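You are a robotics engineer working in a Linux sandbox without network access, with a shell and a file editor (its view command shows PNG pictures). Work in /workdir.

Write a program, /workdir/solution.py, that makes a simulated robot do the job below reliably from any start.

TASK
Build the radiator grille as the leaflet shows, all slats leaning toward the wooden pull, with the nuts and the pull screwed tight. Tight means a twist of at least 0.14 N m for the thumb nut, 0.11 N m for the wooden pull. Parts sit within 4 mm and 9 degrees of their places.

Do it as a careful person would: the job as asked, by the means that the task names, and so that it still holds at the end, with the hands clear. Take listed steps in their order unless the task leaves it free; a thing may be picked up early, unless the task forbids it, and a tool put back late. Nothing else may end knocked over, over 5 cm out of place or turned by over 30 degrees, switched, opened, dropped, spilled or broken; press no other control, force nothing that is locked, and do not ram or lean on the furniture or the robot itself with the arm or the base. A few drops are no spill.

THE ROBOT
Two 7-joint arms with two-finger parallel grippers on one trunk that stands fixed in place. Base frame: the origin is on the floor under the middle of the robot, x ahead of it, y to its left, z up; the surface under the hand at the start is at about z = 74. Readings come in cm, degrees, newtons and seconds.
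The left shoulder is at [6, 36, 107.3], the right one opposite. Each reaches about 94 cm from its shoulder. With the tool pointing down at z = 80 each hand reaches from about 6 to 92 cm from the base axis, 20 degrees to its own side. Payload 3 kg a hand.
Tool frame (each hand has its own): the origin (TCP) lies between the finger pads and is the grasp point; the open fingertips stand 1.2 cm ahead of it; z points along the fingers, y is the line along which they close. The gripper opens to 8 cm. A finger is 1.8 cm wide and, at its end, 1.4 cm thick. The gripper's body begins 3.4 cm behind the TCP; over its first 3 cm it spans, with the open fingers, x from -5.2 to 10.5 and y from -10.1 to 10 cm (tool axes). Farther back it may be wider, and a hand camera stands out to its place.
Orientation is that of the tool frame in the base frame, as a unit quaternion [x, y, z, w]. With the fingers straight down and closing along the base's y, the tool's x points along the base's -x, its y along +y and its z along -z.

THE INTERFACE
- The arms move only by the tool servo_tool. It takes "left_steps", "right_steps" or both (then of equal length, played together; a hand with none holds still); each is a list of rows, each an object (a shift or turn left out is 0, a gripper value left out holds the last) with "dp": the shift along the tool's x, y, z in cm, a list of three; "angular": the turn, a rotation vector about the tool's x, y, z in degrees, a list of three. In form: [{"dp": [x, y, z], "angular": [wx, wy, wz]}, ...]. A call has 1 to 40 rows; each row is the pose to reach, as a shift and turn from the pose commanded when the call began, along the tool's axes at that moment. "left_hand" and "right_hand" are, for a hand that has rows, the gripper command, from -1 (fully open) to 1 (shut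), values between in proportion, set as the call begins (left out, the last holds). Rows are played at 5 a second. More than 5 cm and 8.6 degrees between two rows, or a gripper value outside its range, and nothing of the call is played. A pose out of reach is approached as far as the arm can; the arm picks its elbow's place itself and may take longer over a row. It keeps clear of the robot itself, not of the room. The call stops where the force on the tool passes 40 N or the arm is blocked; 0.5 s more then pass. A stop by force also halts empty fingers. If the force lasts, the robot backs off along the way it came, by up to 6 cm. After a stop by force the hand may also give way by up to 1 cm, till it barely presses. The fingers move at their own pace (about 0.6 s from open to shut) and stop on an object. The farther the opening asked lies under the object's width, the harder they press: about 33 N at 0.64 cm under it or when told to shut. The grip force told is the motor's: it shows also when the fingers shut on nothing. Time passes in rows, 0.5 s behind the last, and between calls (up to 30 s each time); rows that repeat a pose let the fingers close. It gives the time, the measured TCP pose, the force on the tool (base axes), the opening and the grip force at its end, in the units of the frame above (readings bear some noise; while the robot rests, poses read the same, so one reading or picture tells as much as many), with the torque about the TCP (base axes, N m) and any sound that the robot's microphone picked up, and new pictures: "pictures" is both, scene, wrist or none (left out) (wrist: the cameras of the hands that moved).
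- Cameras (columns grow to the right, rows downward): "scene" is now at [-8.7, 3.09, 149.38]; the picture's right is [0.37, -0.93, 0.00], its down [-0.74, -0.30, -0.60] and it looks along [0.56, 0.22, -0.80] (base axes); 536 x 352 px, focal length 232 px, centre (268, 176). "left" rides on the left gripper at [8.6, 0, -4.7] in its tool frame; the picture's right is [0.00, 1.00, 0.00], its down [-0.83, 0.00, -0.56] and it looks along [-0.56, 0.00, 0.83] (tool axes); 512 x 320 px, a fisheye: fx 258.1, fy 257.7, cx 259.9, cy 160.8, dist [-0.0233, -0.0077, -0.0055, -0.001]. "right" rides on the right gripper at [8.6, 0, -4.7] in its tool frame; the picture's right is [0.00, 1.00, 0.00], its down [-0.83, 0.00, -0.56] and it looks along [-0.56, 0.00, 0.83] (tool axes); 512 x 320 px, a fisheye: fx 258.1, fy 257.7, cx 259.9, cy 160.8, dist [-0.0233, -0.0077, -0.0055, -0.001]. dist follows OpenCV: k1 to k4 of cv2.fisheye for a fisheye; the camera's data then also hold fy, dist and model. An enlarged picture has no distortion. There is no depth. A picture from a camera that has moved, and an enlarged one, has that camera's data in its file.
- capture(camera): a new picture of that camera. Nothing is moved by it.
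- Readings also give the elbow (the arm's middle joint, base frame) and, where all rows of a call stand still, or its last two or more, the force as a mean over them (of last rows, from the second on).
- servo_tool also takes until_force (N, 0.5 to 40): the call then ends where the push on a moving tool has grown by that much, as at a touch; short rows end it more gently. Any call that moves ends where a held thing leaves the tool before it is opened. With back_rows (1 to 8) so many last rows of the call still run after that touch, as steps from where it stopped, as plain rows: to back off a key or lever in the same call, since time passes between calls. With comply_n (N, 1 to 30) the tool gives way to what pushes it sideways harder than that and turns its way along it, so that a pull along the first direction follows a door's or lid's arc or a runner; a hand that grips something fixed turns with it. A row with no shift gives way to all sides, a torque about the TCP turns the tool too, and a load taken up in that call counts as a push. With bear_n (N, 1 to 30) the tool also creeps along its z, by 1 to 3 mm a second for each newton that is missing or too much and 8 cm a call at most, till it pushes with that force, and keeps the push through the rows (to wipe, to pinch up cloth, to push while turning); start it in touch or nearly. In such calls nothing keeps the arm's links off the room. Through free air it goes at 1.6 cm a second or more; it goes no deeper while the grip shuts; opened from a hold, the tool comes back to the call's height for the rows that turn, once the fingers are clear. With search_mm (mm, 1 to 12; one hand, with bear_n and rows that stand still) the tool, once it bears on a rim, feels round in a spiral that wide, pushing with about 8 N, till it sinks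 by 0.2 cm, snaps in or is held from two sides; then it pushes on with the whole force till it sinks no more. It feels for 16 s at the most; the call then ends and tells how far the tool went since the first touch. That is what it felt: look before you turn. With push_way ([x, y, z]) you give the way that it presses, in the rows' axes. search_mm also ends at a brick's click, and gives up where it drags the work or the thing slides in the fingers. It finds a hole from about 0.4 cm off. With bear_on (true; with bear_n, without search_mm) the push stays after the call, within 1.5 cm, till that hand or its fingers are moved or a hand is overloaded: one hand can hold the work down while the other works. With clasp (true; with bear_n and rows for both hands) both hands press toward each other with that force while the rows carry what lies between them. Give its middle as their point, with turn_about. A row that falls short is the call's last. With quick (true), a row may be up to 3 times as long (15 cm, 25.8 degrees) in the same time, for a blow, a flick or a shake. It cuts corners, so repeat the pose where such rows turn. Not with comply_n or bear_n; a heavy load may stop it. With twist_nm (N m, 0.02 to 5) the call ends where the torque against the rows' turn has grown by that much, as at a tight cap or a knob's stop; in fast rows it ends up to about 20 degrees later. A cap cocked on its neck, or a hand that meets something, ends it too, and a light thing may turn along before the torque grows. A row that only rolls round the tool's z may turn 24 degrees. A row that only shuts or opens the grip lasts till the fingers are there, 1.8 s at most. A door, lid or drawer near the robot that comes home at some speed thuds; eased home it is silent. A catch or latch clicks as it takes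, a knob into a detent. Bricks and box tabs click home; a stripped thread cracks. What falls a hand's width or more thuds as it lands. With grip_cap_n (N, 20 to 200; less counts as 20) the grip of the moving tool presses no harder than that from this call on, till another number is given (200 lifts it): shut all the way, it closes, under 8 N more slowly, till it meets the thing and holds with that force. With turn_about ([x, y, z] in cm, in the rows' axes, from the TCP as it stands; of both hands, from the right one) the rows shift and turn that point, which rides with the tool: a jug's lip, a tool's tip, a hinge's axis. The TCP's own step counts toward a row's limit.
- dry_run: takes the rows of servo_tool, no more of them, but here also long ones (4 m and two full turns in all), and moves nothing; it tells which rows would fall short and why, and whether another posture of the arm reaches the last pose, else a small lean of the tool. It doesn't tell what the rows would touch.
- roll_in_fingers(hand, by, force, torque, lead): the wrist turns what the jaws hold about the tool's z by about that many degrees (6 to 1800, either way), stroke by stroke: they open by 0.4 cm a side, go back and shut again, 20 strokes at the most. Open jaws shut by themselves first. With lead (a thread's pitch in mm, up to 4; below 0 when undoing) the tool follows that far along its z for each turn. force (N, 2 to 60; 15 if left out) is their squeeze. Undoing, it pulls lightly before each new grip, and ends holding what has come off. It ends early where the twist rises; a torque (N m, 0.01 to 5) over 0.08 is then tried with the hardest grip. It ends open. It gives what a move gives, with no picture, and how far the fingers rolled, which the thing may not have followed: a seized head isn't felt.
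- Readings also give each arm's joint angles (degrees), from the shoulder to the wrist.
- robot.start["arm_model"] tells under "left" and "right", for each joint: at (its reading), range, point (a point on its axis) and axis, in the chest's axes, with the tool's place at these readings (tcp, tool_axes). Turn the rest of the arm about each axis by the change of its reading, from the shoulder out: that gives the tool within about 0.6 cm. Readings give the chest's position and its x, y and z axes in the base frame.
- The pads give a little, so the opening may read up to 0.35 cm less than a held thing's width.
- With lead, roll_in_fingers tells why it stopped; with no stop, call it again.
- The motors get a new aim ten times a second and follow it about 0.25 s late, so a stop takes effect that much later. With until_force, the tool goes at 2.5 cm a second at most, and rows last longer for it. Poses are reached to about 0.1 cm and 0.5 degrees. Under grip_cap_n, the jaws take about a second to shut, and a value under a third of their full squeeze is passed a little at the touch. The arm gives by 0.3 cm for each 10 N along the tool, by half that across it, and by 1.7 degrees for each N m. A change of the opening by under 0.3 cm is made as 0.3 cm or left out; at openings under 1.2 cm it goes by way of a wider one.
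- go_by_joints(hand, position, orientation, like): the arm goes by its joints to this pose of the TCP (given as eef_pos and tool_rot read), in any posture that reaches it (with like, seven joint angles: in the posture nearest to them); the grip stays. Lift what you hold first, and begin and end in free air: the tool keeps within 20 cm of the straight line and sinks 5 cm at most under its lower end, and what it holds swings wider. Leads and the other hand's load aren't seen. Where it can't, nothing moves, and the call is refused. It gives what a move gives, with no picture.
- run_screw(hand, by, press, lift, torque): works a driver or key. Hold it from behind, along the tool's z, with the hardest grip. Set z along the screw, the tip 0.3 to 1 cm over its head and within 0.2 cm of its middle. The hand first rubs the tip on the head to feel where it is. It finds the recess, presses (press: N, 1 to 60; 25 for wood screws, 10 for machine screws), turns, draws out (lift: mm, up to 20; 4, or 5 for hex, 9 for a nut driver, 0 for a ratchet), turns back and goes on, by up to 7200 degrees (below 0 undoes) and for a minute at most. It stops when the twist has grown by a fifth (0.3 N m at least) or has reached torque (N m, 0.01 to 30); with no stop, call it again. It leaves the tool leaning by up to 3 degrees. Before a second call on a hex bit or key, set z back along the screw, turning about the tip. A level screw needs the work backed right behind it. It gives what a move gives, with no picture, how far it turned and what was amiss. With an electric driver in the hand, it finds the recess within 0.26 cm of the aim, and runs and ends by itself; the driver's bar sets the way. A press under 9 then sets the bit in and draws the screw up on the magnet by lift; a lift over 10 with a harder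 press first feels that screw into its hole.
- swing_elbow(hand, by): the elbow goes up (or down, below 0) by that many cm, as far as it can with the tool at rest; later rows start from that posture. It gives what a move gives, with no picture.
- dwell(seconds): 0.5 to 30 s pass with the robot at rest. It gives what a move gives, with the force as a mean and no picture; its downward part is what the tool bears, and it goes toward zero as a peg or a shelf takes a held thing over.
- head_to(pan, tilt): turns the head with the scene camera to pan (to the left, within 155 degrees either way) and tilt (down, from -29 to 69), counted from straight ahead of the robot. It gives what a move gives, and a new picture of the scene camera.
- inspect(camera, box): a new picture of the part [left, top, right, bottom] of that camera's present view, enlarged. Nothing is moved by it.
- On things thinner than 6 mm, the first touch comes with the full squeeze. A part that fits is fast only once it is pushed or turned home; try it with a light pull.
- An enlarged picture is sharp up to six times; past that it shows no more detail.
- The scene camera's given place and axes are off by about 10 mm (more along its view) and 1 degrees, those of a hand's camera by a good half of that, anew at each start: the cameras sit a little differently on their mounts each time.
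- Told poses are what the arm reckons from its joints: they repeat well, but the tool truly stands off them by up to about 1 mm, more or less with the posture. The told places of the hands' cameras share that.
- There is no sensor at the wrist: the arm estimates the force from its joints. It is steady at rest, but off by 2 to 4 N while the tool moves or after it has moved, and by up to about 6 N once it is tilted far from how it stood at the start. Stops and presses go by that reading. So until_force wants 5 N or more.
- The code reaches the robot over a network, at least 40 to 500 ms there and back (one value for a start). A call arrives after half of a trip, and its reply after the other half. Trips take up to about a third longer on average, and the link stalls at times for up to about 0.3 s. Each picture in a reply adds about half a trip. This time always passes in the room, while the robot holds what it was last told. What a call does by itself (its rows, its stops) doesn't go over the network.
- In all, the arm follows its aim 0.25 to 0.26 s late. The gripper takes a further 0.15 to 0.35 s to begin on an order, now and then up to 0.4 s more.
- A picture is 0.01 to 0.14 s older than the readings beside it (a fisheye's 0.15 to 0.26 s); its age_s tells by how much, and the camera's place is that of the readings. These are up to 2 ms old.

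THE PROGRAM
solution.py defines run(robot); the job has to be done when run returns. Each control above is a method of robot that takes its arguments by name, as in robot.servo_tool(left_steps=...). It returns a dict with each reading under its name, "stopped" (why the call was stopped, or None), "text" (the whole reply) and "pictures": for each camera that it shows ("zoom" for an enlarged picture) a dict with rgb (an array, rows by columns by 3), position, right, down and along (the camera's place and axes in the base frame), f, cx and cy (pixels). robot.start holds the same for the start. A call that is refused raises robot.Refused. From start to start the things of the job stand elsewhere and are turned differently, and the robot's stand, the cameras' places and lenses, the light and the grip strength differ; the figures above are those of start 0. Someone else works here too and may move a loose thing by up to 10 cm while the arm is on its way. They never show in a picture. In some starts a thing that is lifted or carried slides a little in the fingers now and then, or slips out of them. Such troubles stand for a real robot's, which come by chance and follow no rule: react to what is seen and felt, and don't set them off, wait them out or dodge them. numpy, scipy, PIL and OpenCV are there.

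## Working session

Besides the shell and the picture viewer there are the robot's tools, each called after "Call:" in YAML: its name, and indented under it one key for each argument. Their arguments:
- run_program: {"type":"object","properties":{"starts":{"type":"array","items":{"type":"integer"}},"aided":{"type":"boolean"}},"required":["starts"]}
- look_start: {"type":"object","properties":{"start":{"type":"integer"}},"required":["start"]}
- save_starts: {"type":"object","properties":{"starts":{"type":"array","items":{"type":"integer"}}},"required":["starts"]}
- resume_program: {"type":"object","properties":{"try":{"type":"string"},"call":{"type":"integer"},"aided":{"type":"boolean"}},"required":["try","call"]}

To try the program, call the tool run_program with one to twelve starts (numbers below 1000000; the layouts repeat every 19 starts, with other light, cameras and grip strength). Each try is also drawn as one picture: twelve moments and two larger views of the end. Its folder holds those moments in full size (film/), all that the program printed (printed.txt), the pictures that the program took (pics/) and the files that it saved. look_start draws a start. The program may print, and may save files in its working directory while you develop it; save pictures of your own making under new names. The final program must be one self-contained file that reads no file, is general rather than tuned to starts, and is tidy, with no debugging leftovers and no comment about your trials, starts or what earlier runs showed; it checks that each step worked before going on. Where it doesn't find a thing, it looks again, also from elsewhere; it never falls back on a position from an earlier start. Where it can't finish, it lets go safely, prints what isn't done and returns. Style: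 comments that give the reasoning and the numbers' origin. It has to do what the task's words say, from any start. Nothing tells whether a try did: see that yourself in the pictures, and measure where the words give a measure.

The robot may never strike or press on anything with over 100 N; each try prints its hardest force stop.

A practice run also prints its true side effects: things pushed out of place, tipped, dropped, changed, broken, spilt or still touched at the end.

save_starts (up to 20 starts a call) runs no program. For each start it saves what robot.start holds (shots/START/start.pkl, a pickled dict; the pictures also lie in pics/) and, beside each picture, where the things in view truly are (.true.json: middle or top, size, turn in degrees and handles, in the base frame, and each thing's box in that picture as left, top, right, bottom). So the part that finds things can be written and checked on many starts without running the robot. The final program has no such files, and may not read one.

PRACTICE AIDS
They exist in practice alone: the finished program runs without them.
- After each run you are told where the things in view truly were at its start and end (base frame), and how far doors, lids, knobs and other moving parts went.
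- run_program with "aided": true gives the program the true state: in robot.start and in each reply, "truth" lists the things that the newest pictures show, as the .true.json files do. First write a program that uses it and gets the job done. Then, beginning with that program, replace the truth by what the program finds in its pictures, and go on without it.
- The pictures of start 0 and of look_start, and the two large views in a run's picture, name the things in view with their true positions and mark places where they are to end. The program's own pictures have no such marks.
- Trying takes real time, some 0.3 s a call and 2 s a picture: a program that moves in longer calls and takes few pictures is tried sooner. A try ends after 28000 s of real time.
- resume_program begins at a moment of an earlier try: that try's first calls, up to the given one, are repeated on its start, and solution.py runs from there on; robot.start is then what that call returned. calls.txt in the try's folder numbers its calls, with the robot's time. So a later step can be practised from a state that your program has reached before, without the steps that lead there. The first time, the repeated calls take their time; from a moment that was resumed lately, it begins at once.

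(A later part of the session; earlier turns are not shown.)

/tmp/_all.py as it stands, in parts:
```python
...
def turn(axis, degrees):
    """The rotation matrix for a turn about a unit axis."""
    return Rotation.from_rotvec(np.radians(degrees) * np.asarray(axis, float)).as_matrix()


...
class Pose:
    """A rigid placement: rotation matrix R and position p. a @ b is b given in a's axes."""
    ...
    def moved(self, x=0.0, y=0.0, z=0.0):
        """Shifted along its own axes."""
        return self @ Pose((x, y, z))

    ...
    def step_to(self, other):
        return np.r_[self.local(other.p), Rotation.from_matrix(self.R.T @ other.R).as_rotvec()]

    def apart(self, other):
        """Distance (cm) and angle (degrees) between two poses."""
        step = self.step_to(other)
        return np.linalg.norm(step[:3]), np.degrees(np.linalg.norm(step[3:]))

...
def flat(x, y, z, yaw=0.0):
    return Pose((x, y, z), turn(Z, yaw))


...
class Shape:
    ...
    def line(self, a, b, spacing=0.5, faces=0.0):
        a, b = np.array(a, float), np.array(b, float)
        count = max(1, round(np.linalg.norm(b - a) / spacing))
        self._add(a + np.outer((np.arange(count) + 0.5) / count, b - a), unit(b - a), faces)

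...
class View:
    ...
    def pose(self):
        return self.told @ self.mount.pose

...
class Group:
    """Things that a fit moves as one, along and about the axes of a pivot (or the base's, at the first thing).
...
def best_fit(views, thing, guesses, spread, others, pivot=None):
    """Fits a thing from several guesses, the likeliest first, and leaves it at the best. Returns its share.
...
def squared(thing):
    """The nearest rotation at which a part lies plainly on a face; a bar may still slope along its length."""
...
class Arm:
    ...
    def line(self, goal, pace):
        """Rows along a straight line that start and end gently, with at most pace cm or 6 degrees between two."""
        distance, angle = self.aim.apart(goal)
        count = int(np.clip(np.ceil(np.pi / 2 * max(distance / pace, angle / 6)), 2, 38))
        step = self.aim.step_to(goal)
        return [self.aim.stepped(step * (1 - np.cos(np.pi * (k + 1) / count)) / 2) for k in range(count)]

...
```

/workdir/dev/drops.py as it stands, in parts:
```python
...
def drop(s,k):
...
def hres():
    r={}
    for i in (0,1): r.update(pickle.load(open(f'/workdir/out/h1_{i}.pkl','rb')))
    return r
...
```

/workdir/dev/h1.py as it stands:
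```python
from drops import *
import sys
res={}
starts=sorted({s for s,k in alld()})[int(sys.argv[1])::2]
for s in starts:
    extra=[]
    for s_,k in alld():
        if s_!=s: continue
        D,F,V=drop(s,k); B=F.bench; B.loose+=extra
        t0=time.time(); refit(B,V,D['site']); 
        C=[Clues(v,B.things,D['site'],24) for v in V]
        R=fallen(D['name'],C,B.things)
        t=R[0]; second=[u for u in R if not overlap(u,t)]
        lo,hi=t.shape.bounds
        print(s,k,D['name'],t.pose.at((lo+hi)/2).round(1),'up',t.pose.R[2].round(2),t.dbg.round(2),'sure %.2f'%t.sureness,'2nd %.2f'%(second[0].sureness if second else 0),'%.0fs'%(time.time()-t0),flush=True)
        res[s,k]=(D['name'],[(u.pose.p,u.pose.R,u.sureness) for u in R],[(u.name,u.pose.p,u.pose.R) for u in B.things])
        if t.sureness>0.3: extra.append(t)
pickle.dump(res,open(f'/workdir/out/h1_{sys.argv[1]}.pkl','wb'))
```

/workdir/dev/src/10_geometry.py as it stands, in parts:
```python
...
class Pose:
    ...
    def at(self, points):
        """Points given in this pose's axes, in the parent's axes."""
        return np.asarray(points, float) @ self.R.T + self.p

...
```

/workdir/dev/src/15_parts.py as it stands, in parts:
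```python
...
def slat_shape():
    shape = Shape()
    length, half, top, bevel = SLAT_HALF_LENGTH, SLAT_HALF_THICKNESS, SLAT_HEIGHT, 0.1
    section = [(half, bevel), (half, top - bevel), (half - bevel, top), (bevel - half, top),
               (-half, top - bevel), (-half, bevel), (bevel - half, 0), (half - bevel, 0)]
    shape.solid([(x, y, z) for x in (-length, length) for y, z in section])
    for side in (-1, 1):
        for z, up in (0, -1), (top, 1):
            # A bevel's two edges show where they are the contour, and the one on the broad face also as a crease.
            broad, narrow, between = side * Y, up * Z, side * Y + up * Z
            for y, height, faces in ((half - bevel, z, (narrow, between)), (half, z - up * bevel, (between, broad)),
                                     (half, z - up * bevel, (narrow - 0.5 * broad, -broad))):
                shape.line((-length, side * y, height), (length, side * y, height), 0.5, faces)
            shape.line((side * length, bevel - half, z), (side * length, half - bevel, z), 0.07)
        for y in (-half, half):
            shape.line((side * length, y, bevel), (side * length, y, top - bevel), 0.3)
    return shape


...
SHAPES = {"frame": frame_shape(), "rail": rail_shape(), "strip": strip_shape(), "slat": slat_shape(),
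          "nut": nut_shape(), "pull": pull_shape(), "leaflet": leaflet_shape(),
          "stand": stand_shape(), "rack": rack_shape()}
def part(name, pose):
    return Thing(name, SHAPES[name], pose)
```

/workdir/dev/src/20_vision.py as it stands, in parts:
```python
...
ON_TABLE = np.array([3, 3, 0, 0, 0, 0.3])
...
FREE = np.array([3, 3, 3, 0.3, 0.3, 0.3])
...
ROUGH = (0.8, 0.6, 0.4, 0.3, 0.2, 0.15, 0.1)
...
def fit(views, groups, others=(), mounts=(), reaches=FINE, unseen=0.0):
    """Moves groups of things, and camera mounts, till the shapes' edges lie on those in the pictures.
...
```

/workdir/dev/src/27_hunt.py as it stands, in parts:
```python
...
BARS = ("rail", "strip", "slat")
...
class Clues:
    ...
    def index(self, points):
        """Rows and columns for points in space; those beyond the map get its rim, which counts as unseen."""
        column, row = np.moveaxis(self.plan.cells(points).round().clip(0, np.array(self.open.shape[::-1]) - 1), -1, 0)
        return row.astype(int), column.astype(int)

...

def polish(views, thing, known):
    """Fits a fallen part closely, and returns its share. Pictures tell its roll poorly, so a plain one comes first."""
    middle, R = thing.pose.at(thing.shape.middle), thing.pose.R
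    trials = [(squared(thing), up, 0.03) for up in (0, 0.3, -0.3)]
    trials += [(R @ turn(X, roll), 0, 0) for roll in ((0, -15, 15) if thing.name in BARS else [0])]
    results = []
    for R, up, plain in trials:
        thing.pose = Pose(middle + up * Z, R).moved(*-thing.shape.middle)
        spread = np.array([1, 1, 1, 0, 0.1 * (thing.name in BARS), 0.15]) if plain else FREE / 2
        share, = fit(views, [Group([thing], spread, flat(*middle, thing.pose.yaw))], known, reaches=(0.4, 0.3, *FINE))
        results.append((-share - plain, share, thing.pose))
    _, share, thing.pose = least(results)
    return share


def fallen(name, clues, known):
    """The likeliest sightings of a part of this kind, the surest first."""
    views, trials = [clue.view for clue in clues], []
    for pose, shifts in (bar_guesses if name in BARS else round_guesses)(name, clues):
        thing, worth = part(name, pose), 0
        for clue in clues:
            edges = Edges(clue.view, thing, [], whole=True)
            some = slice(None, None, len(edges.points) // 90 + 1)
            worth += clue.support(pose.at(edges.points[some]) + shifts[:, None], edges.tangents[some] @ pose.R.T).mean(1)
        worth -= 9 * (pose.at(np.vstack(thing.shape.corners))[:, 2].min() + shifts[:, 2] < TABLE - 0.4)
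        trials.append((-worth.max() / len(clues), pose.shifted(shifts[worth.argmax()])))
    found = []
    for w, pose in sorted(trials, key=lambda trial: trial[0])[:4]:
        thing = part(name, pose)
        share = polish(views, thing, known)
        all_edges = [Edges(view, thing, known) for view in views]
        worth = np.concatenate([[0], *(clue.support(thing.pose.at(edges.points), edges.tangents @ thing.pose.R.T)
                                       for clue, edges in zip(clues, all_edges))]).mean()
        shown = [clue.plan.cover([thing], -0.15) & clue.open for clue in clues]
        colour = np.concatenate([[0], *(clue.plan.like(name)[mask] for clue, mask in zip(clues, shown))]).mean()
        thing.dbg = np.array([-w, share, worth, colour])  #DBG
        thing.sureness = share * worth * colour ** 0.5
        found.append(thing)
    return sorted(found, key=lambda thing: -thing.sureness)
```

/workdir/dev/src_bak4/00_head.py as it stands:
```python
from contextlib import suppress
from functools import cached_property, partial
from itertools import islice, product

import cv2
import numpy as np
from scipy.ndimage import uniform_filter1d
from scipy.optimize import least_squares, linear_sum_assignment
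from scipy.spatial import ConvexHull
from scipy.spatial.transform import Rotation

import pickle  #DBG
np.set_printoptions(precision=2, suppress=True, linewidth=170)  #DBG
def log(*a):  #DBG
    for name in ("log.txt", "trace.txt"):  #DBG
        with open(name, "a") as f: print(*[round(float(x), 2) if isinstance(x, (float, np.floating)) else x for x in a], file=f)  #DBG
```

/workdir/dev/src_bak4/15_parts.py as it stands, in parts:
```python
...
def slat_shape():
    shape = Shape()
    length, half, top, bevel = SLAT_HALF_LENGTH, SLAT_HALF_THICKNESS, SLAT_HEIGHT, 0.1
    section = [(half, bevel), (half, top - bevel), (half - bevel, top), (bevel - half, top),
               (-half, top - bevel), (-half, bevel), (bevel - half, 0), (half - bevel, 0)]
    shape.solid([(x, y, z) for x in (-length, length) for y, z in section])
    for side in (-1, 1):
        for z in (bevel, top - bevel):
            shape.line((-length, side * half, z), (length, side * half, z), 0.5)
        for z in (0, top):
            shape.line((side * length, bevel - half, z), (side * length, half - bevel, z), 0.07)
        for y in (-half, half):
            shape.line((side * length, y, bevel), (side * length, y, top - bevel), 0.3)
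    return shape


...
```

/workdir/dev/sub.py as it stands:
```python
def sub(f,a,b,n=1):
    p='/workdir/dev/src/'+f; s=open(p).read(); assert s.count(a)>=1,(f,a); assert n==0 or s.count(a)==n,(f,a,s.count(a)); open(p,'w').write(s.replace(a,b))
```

View /workdir/out/a.png

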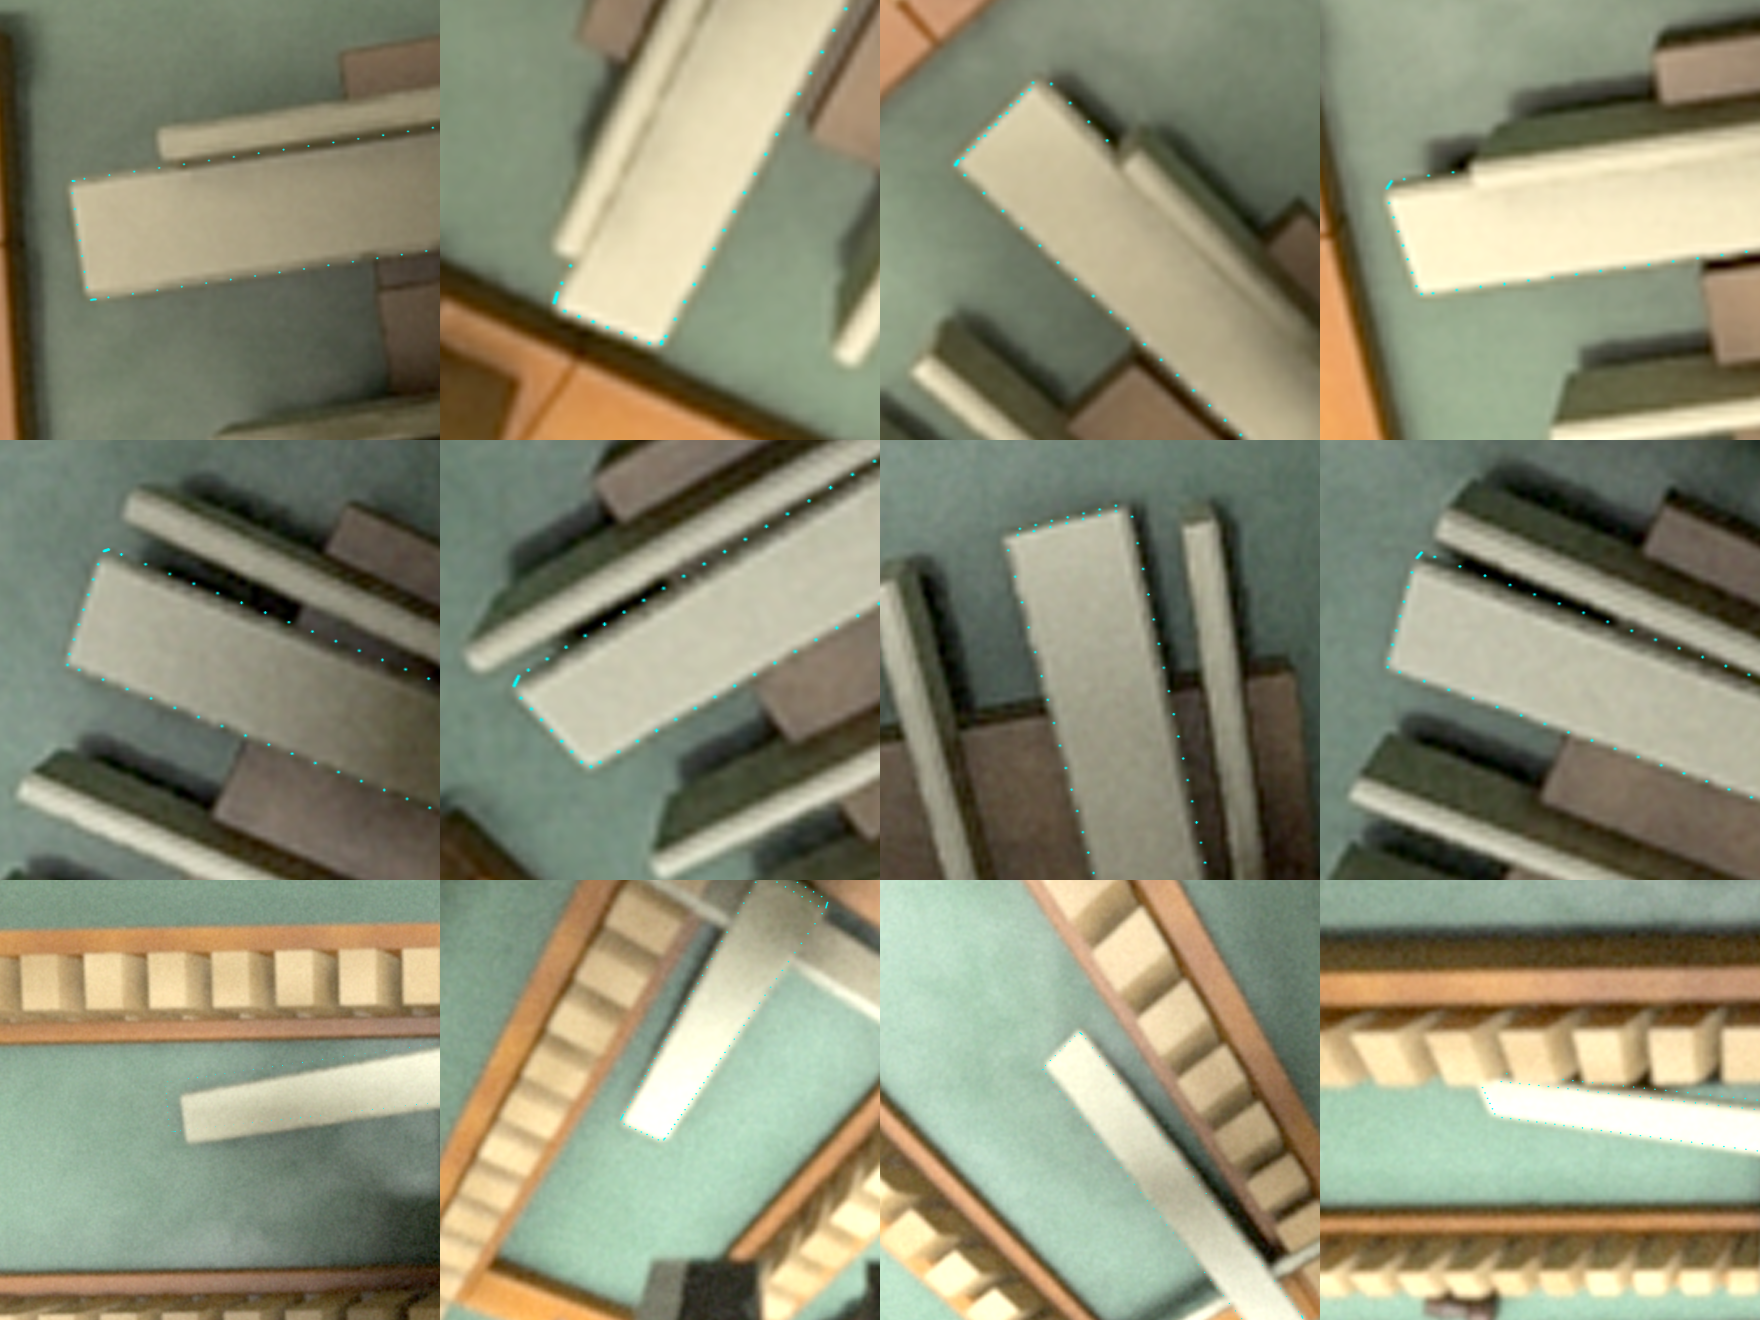

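```bash
cd /workdir/dev; python3 - <<'E'
from sub import sub
sub('15_parts.py','''        for z, up in (0, -1), (top, 1):
            # A bevel's two edges show where they are the contour, and the one on the broad face also as a crease.
            broad, narrow, between = side * Y, up * Z, side * Y + up * Z
            for y, height, faces in ((half - bevel, z, (narrow, between)), (half, z - up * bevel, (between, broad)),
                                     (half, z - up * bevel, (narrow - 0.5 * broad, -broad))):
                shape.line((-length, side * y, height), (length, side * y, height), 0.5, faces)
            shape.line(''','''        for z in (bevel, top - bevel):
            shape.line((-length, side * half, z), (length, side * half, z), 0.5)
        for z in (0, top):
            shape.line(''')
E
./r <<'E'
from drops import *
H=hres()
S=SHAPES['slat']; P0=S.points.copy(); long=np.abs(S.tangents[:,0])>0.9
data=[]
for s,k in ((41,1),(41,7),(44,1),(49,1),(51,1),(53,1),(53,7),(55,1),(42,1),(50,1),(52,7),(54,1),(51,7),(44,4),(50,6),(56,1),(56,7)):
    D,F,V=drop(s,k); n,R,K=H[s,k]; K=[part(a,Pose(p,r)) for a,p,r in K]
    t=part(n,Pose(*R[0][:2])); c=t.pose.at(t.shape.middle); c[2]=74.3 if (s,k)==(51,7) else 76.6 if c[2]>76.3 else 75.7
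    data.append((V,K,Pose(c,squared(t)).moved(*-t.shape.middle),c))
for y,z in ((0.3,0.1),(0.3,0.05),(0.25,0.05),(0.28,0.03),(0.3,0.0)):
    S.points[:]=P0; S.points[long,1]=np.sign(P0[long,1])*y; S.points[long,2]=np.where(P0[long,2]>1,2.4-z,z)
    out=[]
    for V,K,p,c in data:
        t=part('slat',p); sh0,=fit(V,[Group([t],ON_TABLE)],K,reaches=ROUGH)
        sh,=fit(V,[Group([t],FREE/2,Pose(c))],K,reaches=ROUGH)
        out.append((sh0,sh,np.degrees(p.step_to(t.pose)[3]),t.pose.at(S.middle)[2]-c[2]))
    out=np.array(out); print(y,z,'flat',out[:13].mean(0),'edge',out[13:].mean(0)); print('   ',out[:,2].round(0),out[:,3].round(2))
E
```

```text
0.3 0.1 flat [ 0.747  0.893 -4.701  0.028] edge [ 0.94   0.949 -0.797 -0.009]
    [-11. -12.  -1.   3. -10. -11. -10.   1.  10.  -0. -10.  -8.  -2.  -0.  -1.   1.  -2.] [ 0.07  0.13 -0.01  0.04 -0.02 -0.01  0.02  0.16 -0.08  0.02  0.08 -0.02 -0.01  0.   -0.03 -0.01  0.  ]
0.3 0.05 flat [ 0.821  0.887 -2.666  0.002] edge [ 0.929  0.962 -0.981 -0.047]
    [-9. -8.  3. -0. -5. -8. -9.  5.  2.  5. -6. -5. -1. -2. -1.  2. -3.] [ 0.03  0.07 -0.02 -0.05 -0.03 -0.01 -0.05  0.11  0.06  0.01  0.02 -0.04 -0.07 -0.04 -0.07 -0.04 -0.04]
0.25 0.05 flat [ 0.854  0.902 -2.835  0.034] edge [ 0.888  0.894 -2.573  0.009]
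    [-9. -8.  3. -1. -5. -8. -8.  5.  3.  4. -6. -5. -2. -3. -5.  3. -6.] [ 0.08  0.09  0.01 -0.02  0.    0.03  0.    0.15  0.07  0.03  0.05 -0.01 -0.05 -0.01 -0.01  0.04  0.01]
0.28 0.03 flat [ 0.821  0.875 -1.944  0.002] edge [ 0.934  0.969 -0.871 -0.048]
    [-10.  -8.   5.  -0.  -4.  -7.  -8.   7.   1.   6.  -4.  -3.   0.  -2.  -1.   2.  -2.] [ 0.06  0.04 -0.   -0.04 -0.03 -0.01 -0.04  0.11  0.05 -0.02  0.   -0.03 -0.06 -0.05 -0.06 -0.03 -0.05]
0.3 0.0 flat [ 0.785  0.837 -0.982 -0.031] edge [ 0.923  0.972 -1.016 -0.083]
    [ -7.  -5.   8.   0. -14.  -5.  -5.   8.  -0.   9.  -2.  -1.   2.  -2.  -2.   2.  -3.] [-0.    0.    0.01  0.01  0.04 -0.07 -0.06  0.04  0.   -0.02 -0.1  -0.08 -0.18 -0.08 -0.11 -0.06 -0.08]
```

```bash
cd /workdir/dev; python3 - <<'E'
from sub import sub
sub('15_parts.py','''        for z in (bevel, top - bevel):
            shape.line((-length, side * half, z)''','''        for z in (bevel / 2, top - bevel / 2):  # a bevel is half lit, so the edge shows about its middle
            shape.line((-length, side * half, z)''')
s=open('src/27_hunt.py').read()
a=s.index('def polish(');b=s.index('def fallen(')
s=s[:a]+'''def polish(views, thing, known):
    """Fits a fallen part closely, and returns its share."""
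    centre = thing.shape.middle
    middle, R = thing.pose.at(centre), thing.pose.R
    rotations = [squared(thing), R, *(R @ turn(X, roll) for roll in (-15, 15) if thing.name in BARS)]
    guesses = [Pose(middle, R).moved(*-centre) for R in rotations]
    share = best_fit(views, thing, guesses, FREE / 2, known, Pose(middle))
    plain = Pose(thing.pose.at(centre), squared(thing)).moved(*-centre)
    if plain.apart(thing.pose)[1] < 14:  # pictures tell the roll to about 10 degrees, and a part seldom leans by less
        thing.pose, spread = plain, np.array([1, 1, 1, 0, 0.1 * (thing.name in BARS), 0.1])
        fit(views, [Group([thing], spread, flat(*plain.at(centre), plain.yaw))], known)
    return share


'''+s[b:]
open('src/27_hunt.py','w').write(s)
E
export OMP_NUM_THREADS=1 OPENBLAS_NUM_THREADS=1; python3 h1.py 0 > /tmp/h0.txt 2>&1 & sleep 3; python3 h1.py 1 > /tmp/h1.txt 2>&1; wait; cat /tmp/h0.txt /tmp/h1.txt | sort -k3,3 -s | tr -s ' ' | sed 's/sure //; s/2nd //; s/up //' | awk '$3=="slat" || $(NF-2)<0.45'
```

```text
42 3 nut [63. 25.1 75. ] [-1. -0. 0.] [0.49 0.85 0.57 0.56] 0.36 0.00 8s
50 3 nut [54. -9.9 76.2] [-1. 0. 0.] [0.49 0.85 0.53 0.85] 0.41 0.00 7s
51 4 pull [49.4 -5.2 75.3] [-1. 0. 0.09] [0.48 0.83 0.54 0.9 ] 0.43 0.00 12s
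53 4 pull [69.4 5.6 75.3] [-1. 0. 0.09] [0.26 0.78 0.47 0.84] 0.33 0.00 12s
55 4 pull [62. 21.8 75.2] [-1. -0. 0.09] [0.37 0.74 0.54 0.84] 0.37 0.00 12s
42 2 rail [51.5 15.1 77.4] [ 0. -0.62 -0.79] [0.38 0.65 0.36 0.2 ] 0.11 0.08 6s
41 1 slat [62.6 44.9 75.9] [-0.01 1. 0. ] [0.59 0.86 0.58 1. ] 0.50 0.23 6s
41 4 slat [55. 28.3 75.8] [-0. 1. 0.] [0.7 0.85 0.7 1. ] 0.60 0.00 7s
41 7 slat [48.6 41.1 75.8] [-0.01 1. 0. ] [0.57 0.9 0.56 1. ] 0.51 0.26 7s
44 1 slat [69.2 49.5 75.6] [0. 1. 0.] [0.57 0.95 0.7 1. ] 0.66 0.00 7s
44 4 slat [63.5 31.4 76.6] [0. 0. 1.] [0.71 0.95 0.76 0.89] 0.68 0.00 7s
44 7 slat [62.2 31.4 75.4] [-0.02 1. 0. ] [0.65 0.81 0.68 0.99] 0.55 0.50 7s
49 1 slat [53.4 43. 75.4] [-0. 1. 0.] [0.3 0.66 0.38 0.76] 0.22 0.21 7s
49 4 slat [53.4 25.6 76.5] [ 0.16 0. -0.99] [0.67 0.95 0.73 0.88] 0.65 0.00 6s
49 6 slat [54.2 25.5 75.7] [0.15 0.99 0. ] [0.58 0.88 0.67 0.99] 0.59 0.53 6s
51 1 slat [75.1 50.4 75.7] [-0. 1. 0.] [0.59 0.87 0.56 0.99] 0.48 0.23 7s
51 7 slat [63.7 14.5 74.2] [-0. 1. 0.] [0.6 0.93 0.77 0.96] 0.70 0.13 6s
53 1 slat [57.4 58.3 75.8] [ 0. 1. -0.] [0.56 0.86 0.57 1. ] 0.49 0.31 7s
53 7 slat [50.8 58.2 75.8] [0. 1. 0.] [0.64 0.92 0.59 1. ] 0.54 0.00 7s
55 1 slat [42.9 57.1 75.8] [-0. 1. 0.] [0.56 0.95 0.63 1. ] 0.60 0.09 6s
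55 3 slat [58.9 32.8 75.6] [ 0.11 0.99 -0. ] [0.34 0.36 0.38 0.9 ] 0.13 0.05 5s
42 1 slat [36.2 48.7 75.8] [0.01 1. 0. ] [0.64 0.89 0.69 1. ] 0.61 0.00 7s
42 7 slat [62.9 30.7 75.7] [ 0.16 0.99 -0. ] [0.68 0.8 0.71 1. ] 0.57 0.00 6s
50 1 slat [39.6 49. 75.7] [-0. 1. 0.] [0.57 0.87 0.7 1. ] 0.61 0.00 7s
50 6 slat [54.5 45.5 76.5] [-0. 0. 1.] [0.65 0.98 0.7 0.94] 0.67 0.00 6s
52 1 slat [53.5 51.6 75.8] [ 0. -0. 1.] [0.69 0.96 0.71 1. ] 0.68 0.00 6s
52 4 slat [62.1 32.4 75.4] [-0.14 0.99 -0. ] [0.73 0.88 0.76 1. ] 0.67 0.00 6s
52 7 slat [64.8 36.9 75.8] [ 0.01 1. -0. ] [0.65 0.84 0.69 0.99] 0.57 0.00 6s
54 1 slat [64.3 48.6 75.7] [-0. 1. 0.] [0.65 0.95 0.62 0.99] 0.58 0.40 6s
54 6 slat [60.1 35.2 75.5] [-0.13 0.99 0. ] [0.74 0.86 0.76 1. ] 0.66 0.00 7s
56 1 slat [45.4 47.4 76.6] [ 0. -0. 1.] [0.74 0.95 0.73 0.98] 0.69 0.00 6s
56 7 slat [67.1 44.8 76.6] [-0. -0. 1.] [0.62 0.98 0.68 0.96] 0.65 0.00 6s
```

```bash
cd /workdir/dev; wc -l src/*.py; cat src/00_head.py src/10_geometry.py src/15_parts.py
```

```text
    16 src/00_head.py
   208 src/10_geometry.py
   164 src/15_parts.py
   240 src/20_vision.py
   196 src/25_find.py
   186 src/27_hunt.py
    85 src/30_arm.py
   312 src/35_body.py
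   222 src/40_bench.py
   263 src/50_skills.py
   264 src/60_fitter.py
    20 src/90_debug.py
  2176 total
from contextlib import suppress
from functools import cached_property, partial
from itertools import combinations, islice, product

import cv2
import numpy as np
from scipy.ndimage import maximum_filter, uniform_filter1d
from scipy.optimize import least_squares, linear_sum_assignment
from scipy.spatial import ConvexHull
from scipy.spatial.transform import Rotation

import pickle  #DBG
np.set_printoptions(precision=2, suppress=True, linewidth=170)  #DBG
def log(*a):  #DBG
    for name in ("log.txt", "trace.txt"):  #DBG
        with open(name, "a") as f: print(*[round(float(x), 2) if isinstance(x, (float, np.floating)) else x for x in a], file=f)  #DBG
# ----------------------------------------------------------------------------------------------
# Poses
# ----------------------------------------------------------------------------------------------

X, Y, Z = np.eye(3)
DOWN = np.diag([-1.0, 1.0, -1.0])  # the tool pointing down and closing along the base's y


def turn(axis, degrees):
    """The rotation matrix for a turn about a unit axis."""
    return Rotation.from_rotvec(np.radians(degrees) * np.asarray(axis, float)).as_matrix()


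def unit(v):
    return v / np.maximum(np.linalg.norm(v, axis=-1, keepdims=True), 1e-12)


def wrap(degrees, period=360.0):
    return (degrees + period / 2) % period - period / 2


def heading(v):
    return np.degrees(np.arctan2(v[1], v[0]))


def least(choices):
    """Of tuples that begin with a cost, the cheapest."""
    return min(choices, key=lambda choice: choice[0])


class Pose:
    """A rigid placement: rotation matrix R and position p. a @ b is b given in a's axes."""

    def __init__(self, p=(0, 0, 0), R=np.eye(3)):
        self.p, self.R = np.array(p, float), np.array(R, float)

    def __matmul__(self, other):
        return Pose(self.at(other.p), self.R @ other.R)

    def inverse(self):
        return Pose(-self.R.T @ self.p, self.R.T)

    def at(self, points):
        """Points given in this pose's axes, in the parent's axes."""
        return np.asarray(points, float) @ self.R.T + self.p

    def local(self, points):
        return (np.asarray(points, float) - self.p) @ self.R

    def shifted(self, by):
        """Shifted along the parent's axes."""
        return Pose(self.p + by, self.R)

    def stepped(self, step):
        """Shifted by step[:3] and turned by the rotation vector step[3:] (radians), in its own axes."""
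        return self @ Pose(step[:3], Rotation.from_rotvec(step[3:]).as_matrix())

    def moved(self, x=0.0, y=0.0, z=0.0):
        """Shifted along its own axes."""
        return self @ Pose((x, y, z))

    def turned(self, axis, degrees):
        """Turned about one of its own axes."""
        return self @ Pose(R=turn(axis, degrees))

    def step_to(self, other):
        return np.r_[self.local(other.p), Rotation.from_matrix(self.R.T @ other.R).as_rotvec()]

    def apart(self, other):
        """Distance (cm) and angle (degrees) between two poses."""
        step = self.step_to(other)
        return np.linalg.norm(step[:3]), np.degrees(np.linalg.norm(step[3:]))

    @property
    def yaw(self):
        return heading(self.R[:, 0])


def flat(x, y, z, yaw=0.0):
    return Pose((x, y, z), turn(Z, yaw))


# ----------------------------------------------------------------------------------------------
# Shapes: what a camera can see of a part (its edges) and what the part hides (convex solids)
# ----------------------------------------------------------------------------------------------

class Shape:
    def __init__(self):
        self.points = np.zeros((0, 3))     # samples along the edges
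        self.tangents = np.zeros((0, 3))
        self.faces = np.zeros((0, 2, 3))   # on a round surface: the normals on both sides, else zeros
        self.solids = []                   # each as rows (normal, offset) of its bounding planes
        self.corners = []                  # the corners of each solid

    @cached_property
    def bounds(self):
        corners = np.vstack(self.corners)
        return corners.min(0), corners.max(0)

    @cached_property
    def middle(self):
        return np.mean(self.bounds, 0)

    @cached_property
    def spine(self):
        """Points along the middle line of its longest way."""
        low, high = self.bounds
        longest = np.diag(high - low)[(high - low).argmax()]
        return self.middle + np.outer(np.linspace(-0.45, 0.45, 9), longest)

    def _add(self, points, tangents, faces=0.0):
        self.points = np.vstack([self.points, points])
        self.tangents = np.vstack([self.tangents, np.broadcast_to(tangents, points.shape)])
        self.faces = np.vstack([self.faces, np.broadcast_to(faces, (len(points), 2, 3))])

    def line(self, a, b, spacing=0.5, faces=0.0):
        a, b = np.array(a, float), np.array(b, float)
        count = max(1, round(np.linalg.norm(b - a) / spacing))
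        self._add(a + np.outer((np.arange(count) + 0.5) / count, b - a), unit(b - a), faces)

    def outline(self, corners, spacing=0.5):
        for a, b in zip(corners, [*corners[1:], corners[0]]):
            self.line(a, b, spacing)

    def circle(self, centre, radius, count=20):
        angles = np.arange(count) * 2 * np.pi / count
        out = np.c_[np.cos(angles), np.sin(angles), np.zeros(count)]
        self._add(np.asarray(centre) + radius * out, np.cross(Z, out))

    def solid(self, corners):
        self.corners.append(np.array(corners, float))
        self.solids.append(np.unique(ConvexHull(corners).equations.round(6), axis=0))

    def block(self, xs, ys, zs):
        self.solid([(x, y, z) for x in xs for y in ys for z in zs])

    def box(self, xs, ys, zs):
        """A block with all its edges."""
        self.block(xs, ys, zs)
        for a, b in combinations(self.corners[-1], 2):
            if np.count_nonzero(a - b) == 1:
                self.line(a, b)

    def lathe(self, foot, profile, spacing=0.25, sides=32):
        """A round solid on an upright axis; profile lists (radius, height). Its contour depends on the view."""
        angles = np.arange(sides) * 2 * np.pi / sides
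        out = np.c_[np.cos(angles), np.sin(angles), np.zeros(sides)]
        rings = [np.asarray(foot) + radius * out + height * Z for radius, height in profile]
        for low, high in zip(rings, rings[1:]):
            normals = unit(np.cross(np.roll(low, -1, 0) - low, high - low))
            for k in range(sides):
                self.line(low[k], high[k], spacing, normals[[k - 1, k]])
            self.solid(np.vstack([low[::2], high[::2]]))


class Thing:
    """A shape at a pose in the base frame."""

    def __init__(self, name, shape, pose):
        self.name, self.shape, self.pose = name, shape, pose

    def distance(self, points):
        """About how far points are from a thing of one solid, erring on the near side; inside it, minus the depth."""
        planes, = self.shape.solids
        beyond = self.pose.local(points) @ planes[:, :3].T + planes[:, 3]
        return np.linalg.norm(beyond.clip(0), axis=-1) + beyond.max(-1).clip(None, 0)

    def hides(self, points, eye):
        """Which of the points lie behind (or inside) this thing, seen from the eye."""
        points, eye = self.pose.local(points), self.pose.local(eye)
        hidden, rays = np.zeros(len(points), bool), unit(points - eye)
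        for planes, corners in zip(self.shape.solids, self.shape.corners):
            towards = unit(corners - eye)  # rays outside the cone round the solid's corners can be passed over
            middle = unit(towards.sum(0))
            cone = (towards @ middle).min()
            near = (rays @ middle >= (cone if cone > 0 else -1)) & ~hidden
            if not near.any():
                continue
            # The solid is shrunk by 0.2 mm so that it doesn't hide its own front edges.
            out_at_point = points[near] @ planes[:, :3].T + planes[:, 3] + 0.02
            rise = eye @ planes[:, :3].T + planes[:, 3] + 0.02 - out_at_point
            cut = -out_at_point / np.where(np.abs(rise) < 1e-9, 1e-9, rise)
            enter = np.where(rise <= -1e-9, cut, 0).max(1).clip(0)
            leave = np.where(rise > -1e-9, cut, 1).min(1).clip(None, 1)
            hidden[near] = enter < leave
        return hidden


class Balls:
    """Spheres that stand for a part of the robot."""

    def __init__(self, centres, radii):
        self.centres, self.radii = np.array(centres, float), np.array(radii, float)

    def hides(self, points, eye):
        rays, towards = points - eye, self.centres - eye
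        along = (rays @ towards.T / (rays ** 2).sum(1)[:, None]).clip(0, 1)
        return (np.linalg.norm(along[..., None] * rays[:, None] - towards, axis=2) < self.radii).any(1)

    def gaps(self, centres, radii):
        """The distance from each of the given spheres to the nearest of these."""
        return (np.linalg.norm(centres[..., None, :] - self.centres, axis=-1) - self.radii).min(-1) - radii


def box_distance(points, low, high):
    """Distance from points to a box along the axes; inside it, minus the depth."""
    beyond = np.maximum(low - points, points - high)
    return np.linalg.norm(beyond.clip(0), axis=-1) + beyond.max(-1).clip(None, 0)
# ----------------------------------------------------------------------------------------------
# The kit, in cm, as measured in enlarged pictures. Each part's origin is the middle of its
# underside, with x along its length. The frame's +x points to the pull, a rail's the way it leans.
# ----------------------------------------------------------------------------------------------

TABLE = 74.0                      # the work surface, from the robot's description
STUD_X, STUD_Y, STUD_TOP = 16.2, 7.4, 6.2
PULL_STUD_X, PULL_STUD_TOP = 16.7, 2.55
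FRAME_BED = 1.4                   # the face that the rails lie on
BAR_HALF_LENGTH, BAR_HALF_WIDTH, BAR_HOLE = 17.5, 1.1, 0.4
RAIL_HEIGHT, STRIP_HEIGHT = 3.0, 0.8
STRIP_REST = 1.2                  # the strips wait on a stand this high
SLOTS, SLOT_PITCH, LEAN = 11, 2.6, 30.0
SLAT_HALF_LENGTH, SLAT_HALF_THICKNESS, SLAT_HEIGHT = 8.5, 0.3, 2.4
SLAT_REST, RACK_PITCH = 0.6, 3.0  # the slats wait on edge in a rack, this far above the table and apart
NUT_RADIUS, NUT_HEIGHT = 1.1, 1.2
PULL_PROFILE = [(1.1, 0), (1.1, 1.3), (0.81, 2.05), (0.81, 2.87), (1.4, 3.3), (1.4, 4.4), (1.13, 4.66)]
PULL_HEIGHT = 4.66
PULL_SLOPE = 5.2                  # degrees; lying down, the pull rests on the rims of its foot and its head
THREAD_MM = 1.0
LEAFLET_LEAN = 25.0


def slot_middle(k, height):
    """Where the middle line of slot k (0 is farthest from the pull) is at a height above the rail's underside."""
    return (k - SLOTS // 2) * SLOT_PITCH + (height - 1.8) * np.tan(np.radians(LEAN))


def frame_shape():
    shape = Shape()
    # The boards' edges are rounded, so their contours show a little inside the true corners.
    length, low, bed = 18.48, 0.08, FRAME_BED - 0.02
    for z in (low, bed):
        shape.outline([(14.73, 5.52, z), (-14.73, 5.52, z), (-14.73, -5.52, z), (14.73, -5.52, z)], 0.6)
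    shape.outline([(length, 10, low), (-length, 10, low), (-length, -10, low), (length, -10, low)], 0.6)
    lip = [(8.67, bed), (8.67, 2.68), (8.99, 2.99), (10, 2.99), (10, low)]
    for side in (-1, 1):
        shape.block((-length, length), (side * 5.52, side * 10), (low, bed))
        shape.block((side * 14.73, side * length), (-10, 10), (low, bed))
        shape.solid([(x, side * y, z) for x in (-length, length) for y, z in lip])
        shape.line((side * length, -8.67, bed), (side * length, 8.67, bed), 0.4)
        for y, z in (lip[0], lip[1], lip[3]):
            shape.line((-length, side * y, z), (length, side * y, z), 0.6)
        for end in (-1, 1):
            for (y0, z0), (y1, z1) in zip(lip, lip[1:]):
                shape.line((end * length, side * y0, z0), (end * length, side * y1, z1), 0.4)
            shape.lathe((end * STUD_X, side * STUD_Y, 0), [(0.29, 3.0), (0.29, STUD_TOP - 0.1)], 0.4, 16)
    shape.lathe((PULL_STUD_X, 0, 0), [(0.29, FRAME_BED + 0.1), (0.29, PULL_STUD_TOP - 0.1)], 0.3, 16)
    return shape


def bar_holes(shape, height):
    for end in (-1, 1):
        shape.circle((end * STUD_X, 0, height), BAR_HOLE)


def rail_shape():
    shape = Shape()
    length, width, top, floor, half = BAR_HALF_LENGTH, BAR_HALF_WIDTH, RAIL_HEIGHT, 0.6, 0.41
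    profile, teeth = [(-length, 0), (-length, top)], []
    wall = [(-length, floor), (-length, top)]
    for k in range(SLOTS):
        over = [(slot_middle(k, 2.8) - half, top), (slot_middle(k, 2.8) - half, 2.8),
                (slot_middle(k, floor) - half, floor)]
        teeth.append(wall + over)
        wall = [(slot_middle(k, floor) + half, floor), (slot_middle(k, 2.77) + half, 2.77),
                (slot_middle(k, 2.77) + half + 0.29, top)]
        profile += over + wall
    profile += [(length, top), (length, 0)]
    for tooth in [*teeth, wall + [(length, top), (length, floor)]]:
        shape.solid([(x, y, z) for x, z in tooth for y in (-width, width)])
    shape.block((-length, length), (-width, width), (0, floor))
    for y in (-width, width):
        shape.outline([(x, y, z) for x, z in profile], 0.6)
    for x, z in profile:
        if z in (0, top):
            shape.line((x, -width, z), (x, width, z), 0.45)
    bar_holes(shape, top)
    return shape


def strip_shape():
    shape = Shape()
    length, width = BAR_HALF_LENGTH, BAR_HALF_WIDTH - 0.01
    shape.block((-length, length), (-width, width), (0, STRIP_HEIGHT))
    for z in (0, STRIP_HEIGHT):
        for side in (-1, 1):
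            shape.line((-length, side * width, z), (length, side * width, z), 0.6)
            shape.line((side * length, -width, z), (side * length, width, z), 0.25)
    bar_holes(shape, STRIP_HEIGHT)
    return shape


def slat_shape():
    shape = Shape()
    length, half, top, bevel = SLAT_HALF_LENGTH, SLAT_HALF_THICKNESS, SLAT_HEIGHT, 0.1
    section = [(half, bevel), (half, top - bevel), (half - bevel, top), (bevel - half, top),
               (-half, top - bevel), (-half, bevel), (bevel - half, 0), (half - bevel, 0)]
    shape.solid([(x, y, z) for x in (-length, length) for y, z in section])
    for side in (-1, 1):
        for z in (bevel / 2, top - bevel / 2):  # a bevel is half lit, so the edge shows about its middle
            shape.line((-length, side * half, z), (length, side * half, z), 0.5)
        for z in (0, top):
            shape.line((side * length, bevel - half, z), (side * length, half - bevel, z), 0.07)
        for y in (-half, half):
            shape.line((side * length, y, bevel), (side * length, y, top - bevel), 0.3)
    return shape


def nut_shape():
    shape = Shape()
    shape.lathe((0, 0, 0), [(NUT_RADIUS, 0.1), (NUT_RADIUS, NUT_HEIGHT - 0.1)], 0.15)
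    shape.lathe((0, 0, 0), [(1.0, NUT_HEIGHT - 0.11), (1.0, NUT_HEIGHT)], 1.0)
    shape.circle((0, 0, NUT_HEIGHT), 0.3, 24)
    for z in (0.1, NUT_HEIGHT - 0.1):
        shape.circle((0, 0, z), NUT_RADIUS, 40)
    return shape


def pull_shape():
    shape = Shape()
    shape.lathe((0, 0, 0), PULL_PROFILE, 0.15)
    for radius, z in (PULL_PROFILE[0], *PULL_PROFILE[4:]):
        shape.circle((0, 0, z), radius, 32)
    shape.circle((0, 0, 0), 0.3, 10)
    return shape


def leaflet_shape():
    """An A3 sheet that stands as a tent with a second one; its origin is the middle of its foot, x points behind it."""
    shape = Shape()
    apex = np.radians(2 * LEAFLET_LEAN)
    section = [(0, 0), (0, 29.7), (29.7 * np.sin(apex), 29.7 * (1 - np.cos(apex)))]
    shape.solid([(x, y, z) for x, z in section for y in (-21, 21)])
    shape.outline([(0, -21, 0), (0, 21, 0), (0, 21, 29.7), (0, -21, 29.7)], 1.0)
    return shape


def stand_shape():
    shape = Shape()
    shape.box((-9.3, 9.3), (-0.7, 0.7), (0, 0.4))
    for end in (-1, 1):
        shape.box((end * 9.3, end * 10.7), (-4.2, 4.2), (0, STRIP_REST))
    return shape


def rack_shape():
    shape = Shape()
    shape.block((-5, 5), (-16.5, 16.5), (0, SLAT_REST))
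    grooves = (np.arange(SLOTS) - SLOTS // 2) * RACK_PITCH
    for ys in zip([-16.5, *(grooves + 0.36)], [*(grooves - 0.36), 16.5]):
        shape.box((-5, 5), ys, (0, 1.4))
    return shape


SHAPES = {"frame": frame_shape(), "rail": rail_shape(), "strip": strip_shape(), "slat": slat_shape(),
          "nut": nut_shape(), "pull": pull_shape(), "leaflet": leaflet_shape(),
          "stand": stand_shape(), "rack": rack_shape()}


def part(name, pose):
    return Thing(name, SHAPES[name], pose)
```

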